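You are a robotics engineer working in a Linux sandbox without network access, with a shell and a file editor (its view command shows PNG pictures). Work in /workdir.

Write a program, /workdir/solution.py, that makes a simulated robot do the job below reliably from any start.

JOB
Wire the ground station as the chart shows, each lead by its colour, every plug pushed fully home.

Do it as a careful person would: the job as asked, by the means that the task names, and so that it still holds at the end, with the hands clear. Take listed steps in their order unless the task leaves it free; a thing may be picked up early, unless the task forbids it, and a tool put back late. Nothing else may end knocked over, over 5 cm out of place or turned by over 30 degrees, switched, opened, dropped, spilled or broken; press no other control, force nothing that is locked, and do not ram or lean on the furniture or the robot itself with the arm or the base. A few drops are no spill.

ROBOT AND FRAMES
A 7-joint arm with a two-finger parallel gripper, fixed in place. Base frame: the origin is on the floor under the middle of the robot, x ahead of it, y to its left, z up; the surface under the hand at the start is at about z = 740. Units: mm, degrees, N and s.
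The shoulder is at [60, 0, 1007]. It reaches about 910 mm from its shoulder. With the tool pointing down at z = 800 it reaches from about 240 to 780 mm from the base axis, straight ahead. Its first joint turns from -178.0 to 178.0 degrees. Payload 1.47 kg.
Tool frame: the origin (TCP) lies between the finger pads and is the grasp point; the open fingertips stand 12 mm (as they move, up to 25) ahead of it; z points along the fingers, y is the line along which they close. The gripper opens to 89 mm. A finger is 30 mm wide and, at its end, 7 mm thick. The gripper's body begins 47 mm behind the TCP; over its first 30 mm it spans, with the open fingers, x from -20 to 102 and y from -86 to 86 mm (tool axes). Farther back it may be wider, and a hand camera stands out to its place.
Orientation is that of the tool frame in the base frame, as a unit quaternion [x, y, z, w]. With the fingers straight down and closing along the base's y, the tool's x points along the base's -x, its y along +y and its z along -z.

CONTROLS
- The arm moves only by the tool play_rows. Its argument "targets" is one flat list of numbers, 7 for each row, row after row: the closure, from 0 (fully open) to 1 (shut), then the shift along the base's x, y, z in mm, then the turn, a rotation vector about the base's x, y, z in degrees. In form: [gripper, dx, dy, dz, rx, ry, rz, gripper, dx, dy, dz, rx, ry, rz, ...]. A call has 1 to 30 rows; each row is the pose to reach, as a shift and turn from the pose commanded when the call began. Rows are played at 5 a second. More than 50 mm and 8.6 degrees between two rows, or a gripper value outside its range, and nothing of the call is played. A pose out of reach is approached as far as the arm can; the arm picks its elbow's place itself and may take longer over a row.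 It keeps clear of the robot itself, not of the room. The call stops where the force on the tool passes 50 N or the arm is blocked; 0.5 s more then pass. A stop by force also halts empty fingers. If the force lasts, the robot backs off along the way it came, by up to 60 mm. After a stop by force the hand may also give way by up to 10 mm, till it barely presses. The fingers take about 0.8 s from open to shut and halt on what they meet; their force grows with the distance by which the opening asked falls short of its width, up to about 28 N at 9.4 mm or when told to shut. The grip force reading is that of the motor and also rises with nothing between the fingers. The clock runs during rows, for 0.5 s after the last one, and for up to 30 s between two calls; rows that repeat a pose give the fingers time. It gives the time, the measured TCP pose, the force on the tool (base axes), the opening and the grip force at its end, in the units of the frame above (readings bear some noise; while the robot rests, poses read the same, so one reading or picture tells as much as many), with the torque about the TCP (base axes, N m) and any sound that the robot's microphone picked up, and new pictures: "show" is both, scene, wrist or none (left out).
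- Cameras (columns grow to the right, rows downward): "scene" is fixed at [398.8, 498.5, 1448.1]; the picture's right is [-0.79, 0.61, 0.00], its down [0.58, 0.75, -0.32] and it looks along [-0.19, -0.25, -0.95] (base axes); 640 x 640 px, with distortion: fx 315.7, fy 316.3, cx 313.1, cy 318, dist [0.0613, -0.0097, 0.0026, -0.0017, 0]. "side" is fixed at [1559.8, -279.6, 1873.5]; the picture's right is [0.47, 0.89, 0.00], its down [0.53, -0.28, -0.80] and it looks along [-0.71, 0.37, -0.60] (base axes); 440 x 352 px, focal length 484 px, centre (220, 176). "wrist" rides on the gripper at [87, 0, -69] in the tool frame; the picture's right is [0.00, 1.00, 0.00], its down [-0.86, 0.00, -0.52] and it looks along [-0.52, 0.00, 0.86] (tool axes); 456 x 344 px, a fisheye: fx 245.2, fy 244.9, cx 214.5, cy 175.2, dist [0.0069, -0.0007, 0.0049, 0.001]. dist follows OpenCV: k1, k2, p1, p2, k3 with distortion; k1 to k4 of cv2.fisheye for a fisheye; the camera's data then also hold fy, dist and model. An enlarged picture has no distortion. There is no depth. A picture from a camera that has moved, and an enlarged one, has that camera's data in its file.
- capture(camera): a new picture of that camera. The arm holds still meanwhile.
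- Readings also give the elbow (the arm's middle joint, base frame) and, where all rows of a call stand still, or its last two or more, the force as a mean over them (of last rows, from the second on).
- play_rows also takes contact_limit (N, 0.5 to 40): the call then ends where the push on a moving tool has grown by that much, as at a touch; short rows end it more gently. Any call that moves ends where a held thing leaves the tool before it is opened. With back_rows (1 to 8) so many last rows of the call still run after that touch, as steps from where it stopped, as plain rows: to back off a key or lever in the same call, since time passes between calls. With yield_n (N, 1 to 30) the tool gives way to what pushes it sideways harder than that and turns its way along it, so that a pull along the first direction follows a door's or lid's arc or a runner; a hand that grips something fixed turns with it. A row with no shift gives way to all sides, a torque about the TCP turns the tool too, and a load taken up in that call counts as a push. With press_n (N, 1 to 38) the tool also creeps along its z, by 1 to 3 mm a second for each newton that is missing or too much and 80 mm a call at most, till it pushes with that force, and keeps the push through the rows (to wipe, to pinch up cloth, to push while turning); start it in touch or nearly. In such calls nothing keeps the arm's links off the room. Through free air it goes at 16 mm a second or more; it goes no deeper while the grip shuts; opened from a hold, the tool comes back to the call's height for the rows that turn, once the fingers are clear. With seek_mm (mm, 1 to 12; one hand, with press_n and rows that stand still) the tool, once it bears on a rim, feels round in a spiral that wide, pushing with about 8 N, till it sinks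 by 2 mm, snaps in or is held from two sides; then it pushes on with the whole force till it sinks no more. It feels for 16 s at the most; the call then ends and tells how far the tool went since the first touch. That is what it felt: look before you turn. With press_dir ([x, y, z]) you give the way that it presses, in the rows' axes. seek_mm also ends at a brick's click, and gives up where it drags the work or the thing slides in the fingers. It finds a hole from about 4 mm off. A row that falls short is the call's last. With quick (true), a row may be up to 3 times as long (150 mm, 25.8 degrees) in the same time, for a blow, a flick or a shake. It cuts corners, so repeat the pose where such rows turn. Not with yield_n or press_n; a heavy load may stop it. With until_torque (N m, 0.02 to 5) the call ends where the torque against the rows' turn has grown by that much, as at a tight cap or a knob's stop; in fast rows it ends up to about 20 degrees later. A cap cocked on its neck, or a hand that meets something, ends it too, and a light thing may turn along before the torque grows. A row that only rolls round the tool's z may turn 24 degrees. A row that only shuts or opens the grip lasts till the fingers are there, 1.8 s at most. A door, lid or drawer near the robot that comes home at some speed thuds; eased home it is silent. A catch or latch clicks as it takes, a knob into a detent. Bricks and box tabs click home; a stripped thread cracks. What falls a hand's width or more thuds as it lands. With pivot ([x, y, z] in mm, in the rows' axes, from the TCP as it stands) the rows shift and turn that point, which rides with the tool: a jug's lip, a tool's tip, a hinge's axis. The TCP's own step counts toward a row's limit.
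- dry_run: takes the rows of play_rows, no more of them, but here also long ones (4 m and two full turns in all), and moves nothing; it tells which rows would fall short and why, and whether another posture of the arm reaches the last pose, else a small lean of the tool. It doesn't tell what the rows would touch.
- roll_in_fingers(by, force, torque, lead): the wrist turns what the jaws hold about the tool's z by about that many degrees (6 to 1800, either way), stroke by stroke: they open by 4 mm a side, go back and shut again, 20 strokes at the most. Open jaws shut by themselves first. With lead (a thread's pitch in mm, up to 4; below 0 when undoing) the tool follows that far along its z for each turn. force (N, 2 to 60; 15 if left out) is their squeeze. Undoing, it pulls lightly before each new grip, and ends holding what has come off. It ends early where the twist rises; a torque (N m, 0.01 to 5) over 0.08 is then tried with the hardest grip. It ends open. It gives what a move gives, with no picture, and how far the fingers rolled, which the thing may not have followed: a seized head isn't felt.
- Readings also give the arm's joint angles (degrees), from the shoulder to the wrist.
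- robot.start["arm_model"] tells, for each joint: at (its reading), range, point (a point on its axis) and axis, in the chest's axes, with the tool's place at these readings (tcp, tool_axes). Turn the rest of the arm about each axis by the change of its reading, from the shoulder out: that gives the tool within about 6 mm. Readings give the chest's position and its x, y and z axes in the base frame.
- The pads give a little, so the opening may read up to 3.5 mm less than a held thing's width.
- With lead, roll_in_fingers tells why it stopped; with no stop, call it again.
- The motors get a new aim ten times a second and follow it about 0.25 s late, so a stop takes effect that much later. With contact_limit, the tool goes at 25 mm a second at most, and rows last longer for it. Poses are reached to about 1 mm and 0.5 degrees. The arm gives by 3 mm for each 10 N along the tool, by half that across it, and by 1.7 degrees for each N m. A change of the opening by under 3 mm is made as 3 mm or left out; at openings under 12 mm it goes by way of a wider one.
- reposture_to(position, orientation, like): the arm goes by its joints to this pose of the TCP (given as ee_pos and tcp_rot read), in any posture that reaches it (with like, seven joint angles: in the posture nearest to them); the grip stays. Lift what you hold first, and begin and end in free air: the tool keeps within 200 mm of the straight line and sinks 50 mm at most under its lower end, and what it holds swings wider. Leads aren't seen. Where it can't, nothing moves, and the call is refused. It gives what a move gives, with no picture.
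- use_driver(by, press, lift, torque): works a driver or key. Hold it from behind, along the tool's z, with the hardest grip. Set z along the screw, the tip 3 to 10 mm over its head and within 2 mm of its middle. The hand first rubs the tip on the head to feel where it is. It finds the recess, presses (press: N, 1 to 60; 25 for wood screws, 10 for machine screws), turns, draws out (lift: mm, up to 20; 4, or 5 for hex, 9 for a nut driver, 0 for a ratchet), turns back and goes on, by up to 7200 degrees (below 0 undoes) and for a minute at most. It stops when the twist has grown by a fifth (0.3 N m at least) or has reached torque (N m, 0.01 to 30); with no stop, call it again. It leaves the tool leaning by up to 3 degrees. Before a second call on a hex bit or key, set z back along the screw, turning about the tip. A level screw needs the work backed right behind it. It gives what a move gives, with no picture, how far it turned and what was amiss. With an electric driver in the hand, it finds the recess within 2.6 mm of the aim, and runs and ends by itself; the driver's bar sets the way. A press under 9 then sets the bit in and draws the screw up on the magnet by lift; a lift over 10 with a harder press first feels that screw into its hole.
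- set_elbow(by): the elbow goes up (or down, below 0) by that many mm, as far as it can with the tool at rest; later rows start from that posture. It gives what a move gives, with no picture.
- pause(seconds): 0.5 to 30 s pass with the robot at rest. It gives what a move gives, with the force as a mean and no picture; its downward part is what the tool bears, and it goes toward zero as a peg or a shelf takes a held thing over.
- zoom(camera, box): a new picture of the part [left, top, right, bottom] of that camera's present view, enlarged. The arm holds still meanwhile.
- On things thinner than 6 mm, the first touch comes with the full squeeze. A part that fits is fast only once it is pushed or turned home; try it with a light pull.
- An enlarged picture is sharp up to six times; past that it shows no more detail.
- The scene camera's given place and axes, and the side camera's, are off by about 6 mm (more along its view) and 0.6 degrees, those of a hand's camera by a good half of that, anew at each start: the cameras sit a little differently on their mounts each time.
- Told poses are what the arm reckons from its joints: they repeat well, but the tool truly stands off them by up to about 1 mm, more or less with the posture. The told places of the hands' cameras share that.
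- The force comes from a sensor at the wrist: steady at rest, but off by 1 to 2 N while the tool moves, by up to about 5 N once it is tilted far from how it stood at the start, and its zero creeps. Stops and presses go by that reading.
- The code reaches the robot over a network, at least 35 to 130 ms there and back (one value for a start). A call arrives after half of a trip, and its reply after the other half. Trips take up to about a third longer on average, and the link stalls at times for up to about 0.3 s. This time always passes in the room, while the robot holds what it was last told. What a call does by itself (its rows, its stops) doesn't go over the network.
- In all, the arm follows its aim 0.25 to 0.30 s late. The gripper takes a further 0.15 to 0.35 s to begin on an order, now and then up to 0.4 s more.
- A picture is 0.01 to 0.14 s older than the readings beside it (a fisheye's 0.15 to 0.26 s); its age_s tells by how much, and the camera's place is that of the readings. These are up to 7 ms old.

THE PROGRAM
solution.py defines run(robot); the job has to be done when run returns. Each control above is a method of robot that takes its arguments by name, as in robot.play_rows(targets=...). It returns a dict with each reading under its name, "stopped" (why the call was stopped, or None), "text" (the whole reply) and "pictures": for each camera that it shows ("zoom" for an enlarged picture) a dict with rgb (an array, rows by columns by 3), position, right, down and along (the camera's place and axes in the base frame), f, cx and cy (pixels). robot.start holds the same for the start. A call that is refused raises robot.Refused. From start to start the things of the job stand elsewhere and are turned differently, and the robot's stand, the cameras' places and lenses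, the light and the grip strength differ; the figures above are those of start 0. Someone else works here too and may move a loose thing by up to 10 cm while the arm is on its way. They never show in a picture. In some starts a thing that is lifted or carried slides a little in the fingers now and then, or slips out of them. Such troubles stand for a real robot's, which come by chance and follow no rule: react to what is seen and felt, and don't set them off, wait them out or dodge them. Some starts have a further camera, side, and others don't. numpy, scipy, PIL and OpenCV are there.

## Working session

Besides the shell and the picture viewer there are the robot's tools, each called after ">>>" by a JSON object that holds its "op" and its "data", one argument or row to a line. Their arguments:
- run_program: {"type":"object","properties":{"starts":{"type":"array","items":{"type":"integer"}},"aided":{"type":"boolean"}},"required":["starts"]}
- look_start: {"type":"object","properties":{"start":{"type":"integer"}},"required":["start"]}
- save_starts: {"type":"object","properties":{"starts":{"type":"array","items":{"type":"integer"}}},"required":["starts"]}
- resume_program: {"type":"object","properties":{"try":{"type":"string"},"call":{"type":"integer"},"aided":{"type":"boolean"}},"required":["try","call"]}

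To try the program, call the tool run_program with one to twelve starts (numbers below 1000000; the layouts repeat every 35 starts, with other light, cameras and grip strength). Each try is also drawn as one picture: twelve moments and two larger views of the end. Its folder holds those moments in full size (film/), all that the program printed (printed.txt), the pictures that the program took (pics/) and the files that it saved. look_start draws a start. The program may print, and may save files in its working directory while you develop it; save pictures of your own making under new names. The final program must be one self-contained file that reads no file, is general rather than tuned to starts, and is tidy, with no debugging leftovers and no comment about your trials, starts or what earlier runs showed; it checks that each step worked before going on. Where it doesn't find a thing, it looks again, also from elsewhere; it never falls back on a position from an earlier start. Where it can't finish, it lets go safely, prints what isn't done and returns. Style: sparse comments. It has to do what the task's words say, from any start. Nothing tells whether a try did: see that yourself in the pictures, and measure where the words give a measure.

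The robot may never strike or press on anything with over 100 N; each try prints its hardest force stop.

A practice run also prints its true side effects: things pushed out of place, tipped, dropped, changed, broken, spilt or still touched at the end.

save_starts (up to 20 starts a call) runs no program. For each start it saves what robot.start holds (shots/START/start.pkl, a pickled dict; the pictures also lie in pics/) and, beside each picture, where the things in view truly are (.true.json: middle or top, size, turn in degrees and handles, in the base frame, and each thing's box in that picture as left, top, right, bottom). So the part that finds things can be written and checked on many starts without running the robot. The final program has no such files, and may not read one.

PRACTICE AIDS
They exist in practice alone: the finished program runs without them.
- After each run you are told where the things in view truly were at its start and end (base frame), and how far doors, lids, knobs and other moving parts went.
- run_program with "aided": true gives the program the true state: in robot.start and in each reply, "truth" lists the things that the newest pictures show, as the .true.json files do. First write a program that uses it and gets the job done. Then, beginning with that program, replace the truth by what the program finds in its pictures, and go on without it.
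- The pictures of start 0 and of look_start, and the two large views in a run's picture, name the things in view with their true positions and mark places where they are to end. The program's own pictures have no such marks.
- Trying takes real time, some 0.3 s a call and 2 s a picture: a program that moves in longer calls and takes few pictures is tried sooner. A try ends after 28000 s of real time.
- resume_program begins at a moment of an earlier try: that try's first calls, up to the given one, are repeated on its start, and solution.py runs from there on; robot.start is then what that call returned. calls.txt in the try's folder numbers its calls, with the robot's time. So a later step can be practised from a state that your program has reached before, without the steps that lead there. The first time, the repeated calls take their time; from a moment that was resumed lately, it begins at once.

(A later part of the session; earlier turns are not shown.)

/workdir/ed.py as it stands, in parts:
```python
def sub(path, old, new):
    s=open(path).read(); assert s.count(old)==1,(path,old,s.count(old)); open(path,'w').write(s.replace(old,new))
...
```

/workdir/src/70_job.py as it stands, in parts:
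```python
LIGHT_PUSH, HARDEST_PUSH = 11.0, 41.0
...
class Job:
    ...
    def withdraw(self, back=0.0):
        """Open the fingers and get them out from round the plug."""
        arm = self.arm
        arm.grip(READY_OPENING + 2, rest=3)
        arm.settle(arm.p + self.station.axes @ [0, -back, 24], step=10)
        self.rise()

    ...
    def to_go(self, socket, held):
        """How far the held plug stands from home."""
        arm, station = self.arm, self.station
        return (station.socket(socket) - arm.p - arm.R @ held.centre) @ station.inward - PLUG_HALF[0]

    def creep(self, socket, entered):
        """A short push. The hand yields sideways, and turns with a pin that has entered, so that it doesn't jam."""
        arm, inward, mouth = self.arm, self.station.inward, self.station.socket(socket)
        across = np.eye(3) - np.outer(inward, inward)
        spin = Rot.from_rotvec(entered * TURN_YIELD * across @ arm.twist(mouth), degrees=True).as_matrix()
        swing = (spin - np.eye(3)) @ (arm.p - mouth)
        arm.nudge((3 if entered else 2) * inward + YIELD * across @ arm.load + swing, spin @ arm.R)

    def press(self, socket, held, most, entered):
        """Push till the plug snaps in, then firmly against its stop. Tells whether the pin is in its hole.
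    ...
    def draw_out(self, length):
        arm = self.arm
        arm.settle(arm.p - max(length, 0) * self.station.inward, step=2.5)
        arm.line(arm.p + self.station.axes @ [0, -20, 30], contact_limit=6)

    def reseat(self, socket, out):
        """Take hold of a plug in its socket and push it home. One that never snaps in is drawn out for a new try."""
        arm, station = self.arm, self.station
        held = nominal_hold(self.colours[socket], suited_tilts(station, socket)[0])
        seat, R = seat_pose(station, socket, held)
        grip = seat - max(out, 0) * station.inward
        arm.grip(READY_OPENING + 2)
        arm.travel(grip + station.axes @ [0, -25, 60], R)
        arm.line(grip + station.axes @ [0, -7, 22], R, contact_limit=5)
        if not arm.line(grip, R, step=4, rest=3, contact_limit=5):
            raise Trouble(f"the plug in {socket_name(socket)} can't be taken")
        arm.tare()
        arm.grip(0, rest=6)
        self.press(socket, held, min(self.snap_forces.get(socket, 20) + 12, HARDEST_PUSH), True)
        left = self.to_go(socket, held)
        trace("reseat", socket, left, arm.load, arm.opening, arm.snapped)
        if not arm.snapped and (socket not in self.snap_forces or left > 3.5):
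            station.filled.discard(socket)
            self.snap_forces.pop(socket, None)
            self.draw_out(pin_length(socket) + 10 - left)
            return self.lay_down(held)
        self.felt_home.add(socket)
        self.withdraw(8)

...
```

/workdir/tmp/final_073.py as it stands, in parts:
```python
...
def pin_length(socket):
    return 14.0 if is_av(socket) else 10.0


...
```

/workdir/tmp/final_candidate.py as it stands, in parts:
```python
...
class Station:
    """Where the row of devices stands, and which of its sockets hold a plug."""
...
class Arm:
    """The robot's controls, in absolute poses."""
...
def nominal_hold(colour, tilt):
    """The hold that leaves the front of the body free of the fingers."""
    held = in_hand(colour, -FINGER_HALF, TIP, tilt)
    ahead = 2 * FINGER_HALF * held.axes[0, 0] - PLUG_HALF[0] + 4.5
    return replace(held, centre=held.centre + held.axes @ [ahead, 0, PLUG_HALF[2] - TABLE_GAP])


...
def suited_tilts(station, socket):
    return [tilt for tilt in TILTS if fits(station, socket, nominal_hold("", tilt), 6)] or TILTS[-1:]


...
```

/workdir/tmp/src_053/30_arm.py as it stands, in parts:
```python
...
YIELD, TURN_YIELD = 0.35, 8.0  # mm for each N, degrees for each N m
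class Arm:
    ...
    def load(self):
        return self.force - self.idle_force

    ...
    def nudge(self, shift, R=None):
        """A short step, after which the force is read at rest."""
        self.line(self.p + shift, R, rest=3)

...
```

```bash
cd /workdir && cp -r src tmp/src_073 && cat ed.py | head -20; grep -n "mean force" src/*.py; sed -n '/def creep/,/def draw_out/p' src/70_job.py; sed -n '/^class Job/,/def overlook/p' tmp/final_073.py | head -30; sed -n '/^class Station/,/def distance/p' tmp/final_073.py; grep -n "LIGHT_PUSH, HARD" -B3 -A3 src/70_job.py
```

```text
def sub(path, old, new):
    s=open(path).read(); assert s.count(old)==1,(path,old,s.count(old)); open(path,'w').write(s.replace(old,new))
def between(path, a, b, new):
    s=open(path).read(); assert s.count(a)==1,(path,a,s.count(a)); i=s.index(a); j=s.index(b,i+1) if b else len(s); open(path,'w').write(s[:i]+new+s[j:])
src/30_arm.py:157:        self.force = np.array(reply.get("mean force", reply["wrist_force"]), float)
    def creep(self, socket, entered):
        """A short push. The hand yields sideways, and turns with a pin that has entered, so that it doesn't jam."""
        arm, inward, mouth = self.arm, self.station.inward, self.station.socket(socket)
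        across = np.eye(3) - np.outer(inward, inward)
        spin = Rot.from_rotvec(entered * TURN_YIELD * across @ arm.twist(mouth), degrees=True).as_matrix()
        swing = (spin - np.eye(3)) @ (arm.p - mouth)
        arm.nudge((3 if entered else 2) * inward + YIELD * across @ arm.load + swing, spin @ arm.R)

    def press(self, socket, held, most, entered):
        """Push till the plug snaps in, then firmly against its stop. Tells whether the pin is in its hole.

        The push stays light till the pin gives way or is well past the socket's face.
        """
        arm, inward, hardest, touch = self.arm, self.station.inward, 0.0, -np.inf
        for _ in range(25):
            left, hardest = self.to_go(socket, held), max(hardest, np.linalg.norm(arm.load))
            touch = max(touch, left) if arm.load @ inward < -2 else touch
            entered = entered or arm.snapped or left < max(touch - 0.7, pin_length(socket) - 4.5)
            trace("push", "left %.1f" % left, arm.load @ self.station.axes, (100 * arm.twist(self.station.socket(socket)) @ self.station.axes).round(), (arm.p + arm.R @ held.centre - self.station.socket(socket)) @ self.station.axes, Rot.from_matrix(arm.R @ seat_pose(self.station, socket, held)[1].T).as_rotvec(degrees=True) @ self.station.axes)
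            if arm.snapped or left < -4.5 or hardest > (most if entered else LIGHT_PUSH):
                break
            self.creep(socket, entered)
        if arm.snapped:
            self.snap_forces[socket] = hardest
            for _ in range(6):
                if -arm.load @ inward < np.clip(hardest + 5, 18, 29) and self.to_go(socket, held) > left - 2.5:
                    self.creep(socket, True)
                    trace("firm", "left %.1f" % self.to_go(socket, held), arm.load @ self.station.axes)
        arm.relax()
        return entered

    def push_home(self, socket, held):
        """Feel for the socket's hole and push the held plug in. Tells whether it snapped home."""
        arm, station = self.arm, self.station
        seat, R = seat_pose(station, socket, held)
        pin, droop = pin_length(socket), 1.5 * held.axes[2, 0] ** 2
        arm.tare()
        arm.line(*before_socket(station, socket, held)[1], step=10, rest=0, contact_limit=6)
        for right, up in SEARCH:
            start = seat + station.axes @ [right, -pin - 4.5, up + droop]
            if not arm.settle(start, R, step=5, rest=3):
                trace("NOT AT START", arm.p - start)
                break
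            arm.tare()
            arm.line(start + 9.5 * station.inward, R, step=1.5, rest=0, contact_limit=4)
            entered = self.press(socket, held, HARDEST_PUSH, False)
            trace("tried", right, up, "left %.1f" % self.to_go(socket, held), "force 0", int(arm.snapped), (arm.p - seat) @ station.axes)
            if entered or arm.opening < PLUG_HALF[1]:
                break
        left = self.to_go(socket, held)
        if not arm.snapped:
            self.draw_out(pin + 10 - left)
            return False
        # Where a plug snapped home tells how deep the sockets truly lie.
        station.origin -= np.clip(left, -1, 2.5) / (1 + len(self.snap_forces)) * station.inward
        trace("origin", station.origin)
        return True

    def draw_out(self, length):
class Job:
    def __init__(self, arm, station, pairs):
        self.arm, self.station, self.pairs = arm, station, pairs
        self.colours = {socket: colour for colour, pair in pairs.items() for socket in pair}
        self.overview, self.plugs, self.attempts = None, [], []
        self.snap_forces, self.felt_home = {}, set()

    def open_sockets(self, colour):
        return [s for s in self.pairs[colour] if s not in self.station.filled]

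    def anchor(self, colour):
        """Where the lead leaves its plugged end, if it has one."""
        for socket in set(self.pairs[colour]) & self.station.filled:
            return self.station.socket(socket) - (2 * PLUG_HALF[0] + SLEEVE) * self.station.inward

    def overlook(self, stands):
class Station:
    """Where the row of devices stands, and which of its sockets hold a plug."""

    def __init__(self, x, y, facing):
        self.origin, self.facing = np.array([x, y, TABLE]), facing
        self.axes = np.column_stack([level(facing - 90), level(facing), UP])
        self.inward = self.axes[:, 1]
        self.filled = set()

    def local(self, points):
        return (points - self.origin) @ self.axes

    def base(self, points):
        return np.asarray(points, float) @ self.axes.T + self.origin

    def socket(self, index):
        return self.base([SOCKETS[index][2], 0.0, SOCKET_HEIGHT])

    def plug_box(self, index):
        x = SOCKETS[index][2]
        return [(x - 7, -42, SOCKET_HEIGHT - 7), (x + 7, 0, SOCKET_HEIGHT + 7)]

    def boxes(self):
        return np.array([*DEVICES.values(), ANTENNAS, *CHART_AND_WALL, *map(self.plug_box, self.filled)], float)

    def distance(self, points):
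1:LIGHT_PUSH, HARDEST_PUSH = 11.0, 41.0
2-SEARCH = [(0, 0), (0, 1.8), (0, -1.8), (1.8, 0), (-1.8, 0), (0, 3.6), (0, -3.6),
3-          (1.8, 2), (-1.8, 2), (1.8, -2), (-1.8, -2)]
4-
```

```bash
cd /workdir && python3 - <<'EOF'
from ed import *
sub('src/30_arm.py', '''        self.force = np.array(reply.get("mean force", reply["wrist_force"]), float)
''', '''        steady = "mean force" in reply and not self.stopped
        self.force = np.array(reply["mean force" if steady else "wrist_force"], float)
''')
J='src/70_job.py'
sub(J, '''        """A short push. The hand yields sideways, and turns with a pin that has entered, so that it doesn't jam."""
''', '''        """A short push, the shorter the greater the load. Tells whether it ran to its end.

        The hand yields sideways, and turns with a pin that has entered, so that it doesn't jam.
        """
''')
sub(J, '''        arm.nudge((3 if entered else 2) * inward + YIELD * across @ arm.load + swing, spin @ arm.R)
''', '''        step = np.clip((HARDEST_PUSH - np.linalg.norm(arm.load)) / 4, 1, 3 if entered else 2)
        arm.nudge(step * inward + YIELD * across @ arm.load + swing, spin @ arm.R)
        return not arm.stopped
''')
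sub(J, '''            if arm.snapped or left < -4.5 or hardest > (most if entered else LIGHT_PUSH):
                break
            self.creep(socket, entered)
''', '''            enough = arm.snapped or left < -4.5 or hardest > (most if entered else LIGHT_PUSH)
            if enough or not self.creep(socket, entered):
                break
''')
sub(J, '''        pin, droop = pin_length(socket), 1.5 * held.axes[2, 0] ** 2
''', '''        pin, droop, entered = pin_length(socket), 1.5 * held.axes[2, 0] ** 2, False
''')
sub(J, '''                break
        left = self.to_go(socket, held)
        if not arm.snapped:
            self.draw_out(pin + 10 - left)
''', '''                break
        # A pin that has jammed may slide on now that the load is off.
        if entered and not arm.snapped:
            self.press(socket, held, HARDEST_PUSH, True)
        left = self.to_go(socket, held)
        if not arm.snapped:
            self.draw_out(pin + 10 - left)
''')
EOF
cat build.sh; sed -n '/^def nominal_hold/,/^def /p;/^def seat_pose/,/^def /p;/^def suited_tilts/,/^def /p' tmp/final_073.py; grep -n "^PLUG_HALF\|^SOCKET_HEIGHT\|^class Plug" -A1 tmp/final_073.py; grep -n "origin" runs/079_start39[89]/trace.txt | awk -F: '{print $1,$3}' | sed -n '1p;10p;11p;20p'; python3 - <<'EOF'
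import pickle
import numpy as np
for s in (398,399):
    L=pickle.load(open(f'/workdir/runs/079_start{s}/log.pkl','rb'))
    print([kw['station'] for t,kw in L if t=='survey'][-1])
EOF
```

```text
#!/bin/bash
cd /workdir
python3 - "$@" <<'P'
import glob,sys
parts=[open(f).read().strip('\n') for f in sorted(glob.glob('src/*.py'))]+[open(f).read().strip('\n') for f in sys.argv[1:]]
open('solution.py','w').write('\n\n\n'.join(parts)+'\n')
P
python3 -m py_compile solution.py && wc -l solution.py
def nominal_hold(colour, tilt):
    """The hold that leaves the front of the body free of the fingers."""
    held = in_hand(colour, -FINGER_HALF, TIP, tilt)
    ahead = 2 * FINGER_HALF * held.axes[0, 0] - PLUG_HALF[0] + 4.5
    return replace(held, centre=held.centre + held.axes @ [ahead, 0, PLUG_HALF[2] - TABLE_GAP])


def seat_pose(station, socket, held):
def seat_pose(station, socket, held):
    """The tool's pose at which the held plug is home."""
    R = turn(UP, station.facing) @ held.axes.T
    return station.socket(socket) - PLUG_HALF[0] * station.inward - R @ held.centre, R


def fits(station, socket, held, margin):
def suited_tilts(station, socket):
    return [tilt for tilt in TILTS if fits(station, socket, nominal_hold("", tilt), 6)] or TILTS[-1:]


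def plan_grasp(arm, plug, socket, neighbours, failed=()):
31:SOCKET_HEIGHT = 40.0
32-DEVICES = {
--
45:PLUG_HALF = np.array([15.0, 6.5, 6.5])
46-PLUG_DIAGONAL, PLUG_ROUNDING = 18.4, 2.75
--
807:class Plug:
808-    """The middle of a plug's body and its axes, x toward the pin, with the view that showed it."""
runs/079_start398/trace.txt . origin [210.3 539.6 740. ]
runs/079_start398/trace.txt . origin [210.3 539.6 740. ]
runs/079_start399/trace.txt . origin [259.1 489.7 740. ]
runs/079_start399/trace.txt . origin [259.1 490.2 740. ]
(np.float64(210.30183613087704), np.float64(539.6200801108097), np.float64(90.017678148911), {0, 1, 2, 3, 4, 5, 7, 8, 9})
(np.float64(259.1015402187719), np.float64(490.2542795065569), np.float64(89.93727099023212), {0, 1, 3, 4, 5, 6, 7, 8, 9})
```

```bash
cd /workdir && cat > exp12.py <<'EOF'
def trace(*a):
    if a[0] in ("push", "firm"): print(a[0], a[1], np.round(a[2], 1), end=" | ")
def keep(*a, **k): pass
def run(robot):
    start = robot.start
    shot = robot.capture(camera="wrist")
    class R:
        Refused = robot.Refused
        def __getattr__(s, n): return getattr(robot, n)
    r = R(); r.start = dict(start, pictures=shot["pictures"])
    if "arm_model" not in r.start:
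        import pickle
        r.start["arm_model"] = pickle.load(open("/workdir/shots/0/start.pkl", "rb"))["arm_model"]
    arm = Arm(r); arm.closure = 1.0
    arm.idle_force, arm.idle_torque = np.array([-0.3, 0, 0]), np.zeros(3)
    late = start["clock"] > 500
    station = Station(210.3, 539.6, 90) if late else Station(259.6, 490.0, 90)
    job = Job(arm, station, {"orange": (4, 8)})
    held = nominal_hold("orange", suited_tilts(station, 8)[0])
    if not late:
        held = replace(held, centre=np.array([0.8, 17, -24.0]) @ arm.R)
    entered = job.press(8, held, 38 if late else HARDEST_PUSH, late)
    print("\nfirst", entered, arm.snapped, arm.stopped, round(job.to_go(8, held), 1), arm.load.round(1))
    if entered and not arm.snapped and not late:
        job.press(8, held, HARDEST_PUSH, True)
        print("\nsecond", arm.snapped, arm.stopped, round(job.to_go(8, held), 1), arm.load.round(1))
    job.withdraw(8)
EOF
./build.sh exp12.py; ls shots | head -3
```

```text
1927 solution.py
0
1
10
```

>>> {"op": "resume_program", "data": {
  "try": "073_start399",
  "call": 160
}}

```text
start 399: the program ran to its end; ended at 268 s after 15 calls; force stops 0; side effects: none; picture: runs/082_start399/film.png
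truly, at the start (base frame, mm): red lead middle [204.0, 383.0, 745.0]; red plug middle [-31.0, 323.0, 746.0], turned 104.0 degrees; red plug middle [440.0, 441.0, 746.0], turned -79.0 degrees; yellow lead middle [388.0, 296.0, 743.0]; yellow plug middle [144.0, 311.0, 746.0], turned 87.0 degrees; yellow plug middle [633.0, 281.0, 746.0], turned -94.0 degrees; blue lead middle [260.0, 405.0, 743.0]; blue plug middle [26.0, 467.0, 746.0], turned 75.0 degrees; blue plug middle [498.0, 358.0, 746.0], turned -96.0 degrees; orange lead middle [447.0, 424.0, 743.0]; orange plug middle [206.0, 439.0, 746.0], turned 96.0 degrees; orange plug middle [689.0, 405.0, 746.0], turned -94.0 degrees; purple lead middle [367.0, 405.0, 744.0]; purple plug middle [122.0, 406.0, 746.0], turned 90.0 degrees; purple plug middle [612.0, 400.0, 746.0], turned -91.0 degrees
truly, at the end (base frame, mm): red lead middle [204.0, 383.0, 745.0]; red plug middle [-31.0, 323.0, 746.0], turned 104.0 degrees; red plug middle [440.0, 441.0, 747.0], turned -77.0 degrees; yellow lead middle [256.0, 362.0, 757.0]; yellow plug middle [130.0, 477.0, 780.0], turned 0.0 degrees; yellow plug middle [384.0, 477.0, 780.0], turned 0.0 degrees; blue lead middle [260.0, 405.0, 743.0]; blue plug middle [26.0, 467.0, 746.0], turned 75.0 degrees; blue plug middle [498.0, 359.0, 747.0], turned -95.0 degrees; orange lead middle [422.0, 409.0, 753.0]; orange plug middle [203.0, 444.0, 746.0], turned 94.0 degrees; orange plug middle [562.0, 475.0, 780.0], turned 0.0 degrees; purple lead middle [367.0, 405.0, 744.0]; purple plug middle [122.0, 406.0, 746.0], turned 90.0 degrees; purple plug middle [612.0, 400.0, 746.0], turned -91.0 degrees
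push left 7.8 [-0.4 -3.3  1.1] | push left 7.0 [-0.5 -5.3  1.4] | push left 5.7 [-1.6 -8.7  2.4] | push left 4.9 [ -3.  -12.2   1.6] | push left 4.1 [ -3.8 -16.    1.9] | push left 1.1 [ -1.8 -15.4   1. ] | firm left -0.1 [ -2.4 -17.9   0.3] | firm left -0.1 [ -3.2 -23.7   1.1] | 
first True True None -0.1 [ 2.6 -0.7 -1.2]
```

>>> {"op": "resume_program", "data": {
  "try": "073_start398",
  "call": 645
}}

```text
start 398: the program ran to its end; ended at 1010 s after 25 calls; force stops 0; side effects: none; picture: runs/083_start398/film.png
truly, at the start (base frame, mm): red lead middle [248.0, 339.0, 743.0]; red plug middle [6.0, 338.0, 746.0], turned 90.0 degrees; red plug middle [491.0, 340.0, 746.0], turned -90.0 degrees; yellow lead middle [334.0, 365.0, 743.0]; yellow plug middle [89.0, 356.0, 746.0], turned 92.0 degrees; yellow plug middle [579.0, 374.0, 746.0], turned -88.0 degrees; blue lead middle [175.0, 508.0, 743.0]; blue plug middle [-68.0, 514.0, 746.0], turned 89.0 degrees; blue plug middle [418.0, 503.0, 746.0], turned -91.0 degrees; orange lead middle [426.0, 471.0, 743.0]; orange plug middle [185.0, 445.0, 746.0], turned 96.0 degrees; orange plug middle [668.0, 497.0, 746.0], turned -84.0 degrees; purple lead middle [243.0, 466.0, 743.0]; purple plug middle [0.0, 434.0, 746.0], turned 97.0 degrees; purple plug middle [486.0, 497.0, 746.0], turned -83.0 degrees
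truly, at the end (base frame, mm): red lead middle [120.0, 403.0, 757.0]; red plug middle [30.0, 525.0, 780.0], turned 0.0 degrees; red plug middle [210.0, 525.0, 780.0], turned 0.0 degrees; yellow lead middle [243.0, 433.0, 761.0]; yellow plug middle [80.0, 527.0, 780.0], turned 1.0 degrees; yellow plug middle [334.0, 527.0, 780.0], turned 0.0 degrees; blue lead middle [267.0, 408.0, 755.0]; blue plug middle [162.0, 525.0, 780.0], turned -2.0 degrees; blue plug middle [382.0, 525.0, 780.0], turned 0.0 degrees; orange lead middle [398.0, 414.0, 758.0]; orange plug middle [258.0, 525.0, 780.0], turned 0.0 degrees; orange plug middle [512.0, 525.0, 780.0], turned 0.0 degrees; purple lead middle [455.0, 418.0, 758.0]; purple plug middle [430.0, 527.0, 780.0], turned -1.0 degrees; purple plug middle [562.0, 527.0, 780.0], turned 0.0 degrees
push left 0.6 [0.4 0.9 0. ] | push left 0.4 [-3.2 -5.9  3.5] | push left 0.4 [-3.  -9.5  3.2] | push left 0.3 [ -3.6 -13.9   2.2] | push left 0.3 [ -3.9 -16.5   1.7] | push left 0.3 [ -4.2 -21.7   3.3] | push left 0.2 [ -4.1 -25.2   3.1] | push left 0.1 [ -4.3 -28.    2.5] | push left -0.1 [ -4.1 -31.8   2.1] | push left -0.3 [ -2.6 -33.4   1.7] | push left -0.5 [ -3.2 -35.6   1. ] | push left -0.7 [ -2.4 -36.8   1. ] | push left -0.9 [ -1.7 -37.   -0.1] | push left -1.3 [ -1.  -37.4  -0.5] | push left -2.3 [ -0.7 -37.5  -0.7] | push left -3.7 [ -0.6 -37.3  -1.1] | push left -3.7 [ -1.3 -39.1  -0.3] | 
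first True False None -3.8 [ 3.4 -5.4 -2.1]
```

```bash
cd /workdir && cp tmp/final_073.py solution.py
```

```text
(no output)
```

```bash
cd /workdir && sed -i 's/\[0.8, 17, -24.0\]/[0.8, 14.5, -24.0]/; s/held, 38 if late else HARDEST_PUSH, late)/held, 38 if late else HARDEST_PUSH, True)/' exp12.py && ./build.sh exp12.py
```

```text
1927 solution.py
```

>>> {"op": "resume_program", "data": {
  "try": "073_start399",
  "call": 168
}}

```text
start 399: the program ran to its end; ended at 273 s after 11 calls; force stops 0; side effects: none; picture: runs/084_start399/film.png
truly, at the start (base frame, mm): red lead middle [204.0, 383.0, 745.0]; red plug middle [-31.0, 323.0, 746.0], turned 104.0 degrees; red plug middle [440.0, 441.0, 746.0], turned -79.0 degrees; yellow lead middle [388.0, 296.0, 743.0]; yellow plug middle [144.0, 311.0, 746.0], turned 87.0 degrees; yellow plug middle [633.0, 281.0, 746.0], turned -94.0 degrees; blue lead middle [260.0, 405.0, 743.0]; blue plug middle [26.0, 467.0, 746.0], turned 75.0 degrees; blue plug middle [498.0, 358.0, 746.0], turned -96.0 degrees; orange lead middle [447.0, 424.0, 743.0]; orange plug middle [206.0, 439.0, 746.0], turned 96.0 degrees; orange plug middle [689.0, 405.0, 746.0], turned -94.0 degrees; purple lead middle [367.0, 405.0, 744.0]; purple plug middle [122.0, 406.0, 746.0], turned 90.0 degrees; purple plug middle [612.0, 400.0, 746.0], turned -91.0 degrees
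truly, at the end (base frame, mm): red lead middle [204.0, 383.0, 745.0]; red plug middle [-31.0, 323.0, 746.0], turned 104.0 degrees; red plug middle [440.0, 441.0, 747.0], turned -78.0 degrees; yellow lead middle [256.0, 362.0, 757.0]; yellow plug middle [130.0, 477.0, 780.0], turned 0.0 degrees; yellow plug middle [384.0, 477.0, 780.0], turned 0.0 degrees; blue lead middle [260.0, 405.0, 743.0]; blue plug middle [26.0, 467.0, 746.0], turned 75.0 degrees; blue plug middle [498.0, 358.0, 746.0], turned -96.0 degrees; orange lead middle [423.0, 410.0, 754.0]; orange plug middle [203.0, 444.0, 746.0], turned 94.0 degrees; orange plug middle [561.0, 474.0, 781.0], turned -1.0 degrees; purple lead middle [367.0, 405.0, 744.0]; purple plug middle [122.0, 406.0, 746.0], turned 90.0 degrees; purple plug middle [612.0, 400.0, 746.0], turned -91.0 degrees
push left 4.2 [ -3.4 -31.5   2.7] | push left -0.6 [ -0.6 -27.1  -0. ] | firm left -1.0 [ -1.  -30.4   0.4] | 
first True True None -1.2 [ 2.3 -3.2 -1.1]
```

```bash
cd /workdir && cp tmp/final_073.py solution.py
```

```text
(no output)
```

```bash
cd /workdir && ./build.sh exp12.py
```

```text
1927 solution.py
```

>>> {"op": "resume_program", "data": {
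  "try": "073_start399",
  "call": 170
}}

```text
start 399: the program ran to its end; ended at 284 s after 17 calls; force stops 1, the hardest at 50 N; side effects: none; picture: runs/085_start399/film.png
truly, at the start (base frame, mm): red lead middle [204.0, 383.0, 745.0]; red plug middle [-31.0, 323.0, 746.0], turned 104.0 degrees; red plug middle [440.0, 441.0, 746.0], turned -79.0 degrees; yellow lead middle [388.0, 296.0, 743.0]; yellow plug middle [144.0, 311.0, 746.0], turned 87.0 degrees; yellow plug middle [633.0, 281.0, 746.0], turned -94.0 degrees; blue lead middle [260.0, 405.0, 743.0]; blue plug middle [26.0, 467.0, 746.0], turned 75.0 degrees; blue plug middle [498.0, 358.0, 746.0], turned -96.0 degrees; orange lead middle [447.0, 424.0, 743.0]; orange plug middle [206.0, 439.0, 746.0], turned 96.0 degrees; orange plug middle [689.0, 405.0, 746.0], turned -94.0 degrees; purple lead middle [367.0, 405.0, 744.0]; purple plug middle [122.0, 406.0, 746.0], turned 90.0 degrees; purple plug middle [612.0, 400.0, 746.0], turned -91.0 degrees
truly, at the end (base frame, mm): red lead middle [204.0, 383.0, 745.0]; red plug middle [-31.0, 323.0, 746.0], turned 104.0 degrees; red plug middle [440.0, 441.0, 747.0], turned -78.0 degrees; yellow lead middle [256.0, 362.0, 757.0]; yellow plug middle [130.0, 477.0, 780.0], turned 0.0 degrees; yellow plug middle [384.0, 477.0, 780.0], turned 0.0 degrees; blue lead middle [260.0, 405.0, 743.0]; blue plug middle [26.0, 467.0, 746.0], turned 75.0 degrees; blue plug middle [498.0, 358.0, 746.0], turned -96.0 degrees; orange lead middle [423.0, 410.0, 754.0]; orange plug middle [203.0, 444.0, 746.0], turned 94.0 degrees; orange plug middle [562.0, 475.0, 780.0], turned -1.0 degrees; purple lead middle [367.0, 405.0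, 744.0]; purple plug middle [122.0, 406.0, 746.0], turned 90.0 degrees; purple plug middle [612.0, 400.0, 746.0], turned -91.0 degrees
push left 3.6 [ -3.6 -39.4   3.2] | 
first True False stopped in row 3: the force on the tool passed its limit at 50 N (the readings are from after the stop); the commanded pose is now the measured one -0.7 [-0.7 -1.4  0.1]
push left -0.7 [-0.7 -1.4  0.1] | push left -0.6 [-1.  -4.2  1.3] | push left -0.6 [ -3.  -10.2   2. ] | push left -0.7 [ -3.5 -15.9   3.6] | push left -1.6 [ -3.6 -19.1   2.9] | push left -3.0 [ -2.8 -20.2   1.3] | firm left -3.1 [ -3.8 -24.4   1.7] | firm left -3.3 [ -4.1 -30.    2.6] | 
second True None -3.4 [ 3.2 -1.  -1.4]
```

```bash
cd /workdir && python3 final.py && cp solution.py tmp/final_086.py && diff tmp/final_073.py solution.py; md5sum solution.py
```

```text
1864 lines; long: 0 []
493c493,494
<         self.force = np.array(reply.get("mean force", reply["wrist_force"]), float)
---
>         steady = "mean force" in reply and not self.stopped
>         self.force = np.array(reply["mean force" if steady else "wrist_force"], float)
1698c1699,1702
<         """A short push. The hand yields sideways, and turns with a pin that has entered, so that it doesn't jam."""
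---
>         """A short push, the shorter the greater the load. Tells whether it ran to its end.
> 
>         The hand yields sideways, and turns with a pin that has entered, so that it doesn't jam.
>         """
1703c1707,1709
<         arm.nudge((3 if entered else 2) * inward + YIELD * across @ arm.load + swing, spin @ arm.R)
---
>         step = np.clip((HARDEST_PUSH - np.linalg.norm(arm.load)) / 4, 1, 3 if entered else 2)
>         arm.nudge(step * inward + YIELD * across @ arm.load + swing, spin @ arm.R)
>         return not arm.stopped
1715c1721,1722
<             if arm.snapped or left < -4.5 or hardest > (most if entered else LIGHT_PUSH):
---
>             enough = arm.snapped or left < -4.5 or hardest > (most if entered else LIGHT_PUSH)
>             if enough or not self.creep(socket, entered):
1717d1723
<             self.creep(socket, entered)
1730c1736
<         pin, droop = pin_length(socket), 1.5 * held.axes[2, 0] ** 2
---
>         pin, droop, entered = pin_length(socket), 1.5 * held.axes[2, 0] ** 2, False
1741a1748,1750
>         # A pin that has jammed may slide on now that the load is off.
>         if entered and not arm.snapped:
>             self.press(socket, held, HARDEST_PUSH, True)
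131b7a817dd6d438323a18f1b49e775a  solution.py
```

```bash
cd /workdir && python3 - <<'EOF'
from ed import *
J='src/70_job.py'
sub(J,'LIGHT_PUSH, HARDEST_PUSH = 11.0, 41.0','LIGHT_PUSH, FIRM_PUSH, HARDEST_PUSH = 11.0, 32.0, 41.0')
sub(J,'entered = self.press(socket, held, HARDEST_PUSH, False)','entered = self.press(socket, held, FIRM_PUSH, False)')
sub(J,'''        self.press(socket, held, min(self.snap_forces.get(socket, 20) + 12, HARDEST_PUSH), True)
''','''        snap = self.snap_forces.get(socket, 20)
        self.press(socket, held, min(np.clip(FIRM_PUSH, snap + 7, snap + 12), HARDEST_PUSH), True)
''')
EOF
python3 final.py && cp solution.py tmp/final_086.py && md5sum solution.py && python3 -m pyflakes solution.py 2>/dev/null; grep -c "trace\|keep(" solution.py; sed -n '/def creep/,/def connect/p' solution.py
```

```text
1865 lines; long: 0 []
0015a8a33639cf05c9cc77ceafb32e4b  solution.py
3
    def creep(self, socket, entered):
        """A short push, the shorter the greater the load. Tells whether it ran to its end.

        The hand yields sideways, and turns with a pin that has entered, so that it doesn't jam.
        """
        arm, inward, mouth = self.arm, self.station.inward, self.station.socket(socket)
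        across = np.eye(3) - np.outer(inward, inward)
        spin = Rot.from_rotvec(entered * TURN_YIELD * across @ arm.twist(mouth), degrees=True).as_matrix()
        swing = (spin - np.eye(3)) @ (arm.p - mouth)
        step = np.clip((HARDEST_PUSH - np.linalg.norm(arm.load)) / 4, 1, 3 if entered else 2)
        arm.nudge(step * inward + YIELD * across @ arm.load + swing, spin @ arm.R)
        return not arm.stopped

    def press(self, socket, held, most, entered):
        """Push till the plug snaps in, then firmly against its stop. Tells whether the pin is in its hole.

        The push stays light till the pin gives way or is well past the socket's face.
        """
        arm, inward, hardest, touch = self.arm, self.station.inward, 0.0, -np.inf
        for _ in range(25):
            left, hardest = self.to_go(socket, held), max(hardest, np.linalg.norm(arm.load))
            touch = max(touch, left) if arm.load @ inward < -2 else touch
            entered = entered or arm.snapped or left < max(touch - 0.7, pin_length(socket) - 4.5)
            enough = arm.snapped or left < -4.5 or hardest > (most if entered else LIGHT_PUSH)
            if enough or not self.creep(socket, entered):
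                break
        if arm.snapped:
            self.snap_forces[socket] = hardest
            for _ in range(6):
                if -arm.load @ inward < np.clip(hardest + 5, 18, 29) and self.to_go(socket, held) > left - 2.5:
                    self.creep(socket, True)
        arm.relax()
        return entered

    def push_home(self, socket, held):
        """Feel for the socket's hole and push the held plug in. Tells whether it snapped home."""
        arm, station = self.arm, self.station
        seat, R = seat_pose(station, socket, held)
        pin, droop, entered = pin_length(socket), 1.5 * held.axes[2, 0] ** 2, False
        arm.tare()
        arm.line(*before_socket(station, socket, held)[1], step=10, rest=0, contact_limit=6)
        for right, up in SEARCH:
            start = seat + station.axes @ [right, -pin - 4.5, up + droop]
            if not arm.settle(start, R, step=5, rest=3):
                break
            arm.tare()
            arm.line(start + 9.5 * station.inward, R, step=1.5, rest=0, contact_limit=4)
            entered = self.press(socket, held, FIRM_PUSH, False)
            if entered or arm.opening < PLUG_HALF[1]:
                break
        # A pin that has jammed may slide on now that the load is off.
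        if entered and not arm.snapped:
            self.press(socket, held, HARDEST_PUSH, True)
        left = self.to_go(socket, held)
        if not arm.snapped:
            self.draw_out(pin + 10 - left)
            return False
        # Where a plug snapped home tells how deep the sockets truly lie.
        station.origin -= np.clip(left, -1, 2.5) / (1 + len(self.snap_forces)) * station.inward
        return True

    def draw_out(self, length):
        arm = self.arm
        arm.settle(arm.p - max(length, 0) * self.station.inward, step=2.5)
        arm.line(arm.p + self.station.axes @ [0, -20, 30], contact_limit=6)

    def reseat(self, socket, out):
        """Take hold of a plug in its socket and push it home. One that never snaps in is drawn out for a new try."""
        arm, station = self.arm, self.station
        held = nominal_hold(self.colours[socket], suited_tilts(station, socket)[0])
        seat, R = seat_pose(station, socket, held)
        grip = seat - max(out, 0) * station.inward
        arm.grip(READY_OPENING + 2)
        arm.travel(grip + station.axes @ [0, -25, 60], R)
        arm.line(grip + station.axes @ [0, -7, 22], R, contact_limit=5)
        if not arm.line(grip, R, step=4, rest=3, contact_limit=5):
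            raise Trouble(f"the plug in {socket_name(socket)} can't be taken")
        arm.tare()
        arm.grip(0, rest=6)
        snap = self.snap_forces.get(socket, 20)
        self.press(socket, held, min(np.clip(FIRM_PUSH, snap + 7, snap + 12), HARDEST_PUSH), True)
        left = self.to_go(socket, held)
        if not arm.snapped and (socket not in self.snap_forces or left > 3.5):
            station.filled.discard(socket)
            self.snap_forces.pop(socket, None)
            self.draw_out(pin_length(socket) + 10 - left)
            return self.lay_down(held)
        self.felt_home.add(socket)
        self.withdraw(8)

    def connect(self, socket, grasp):
```

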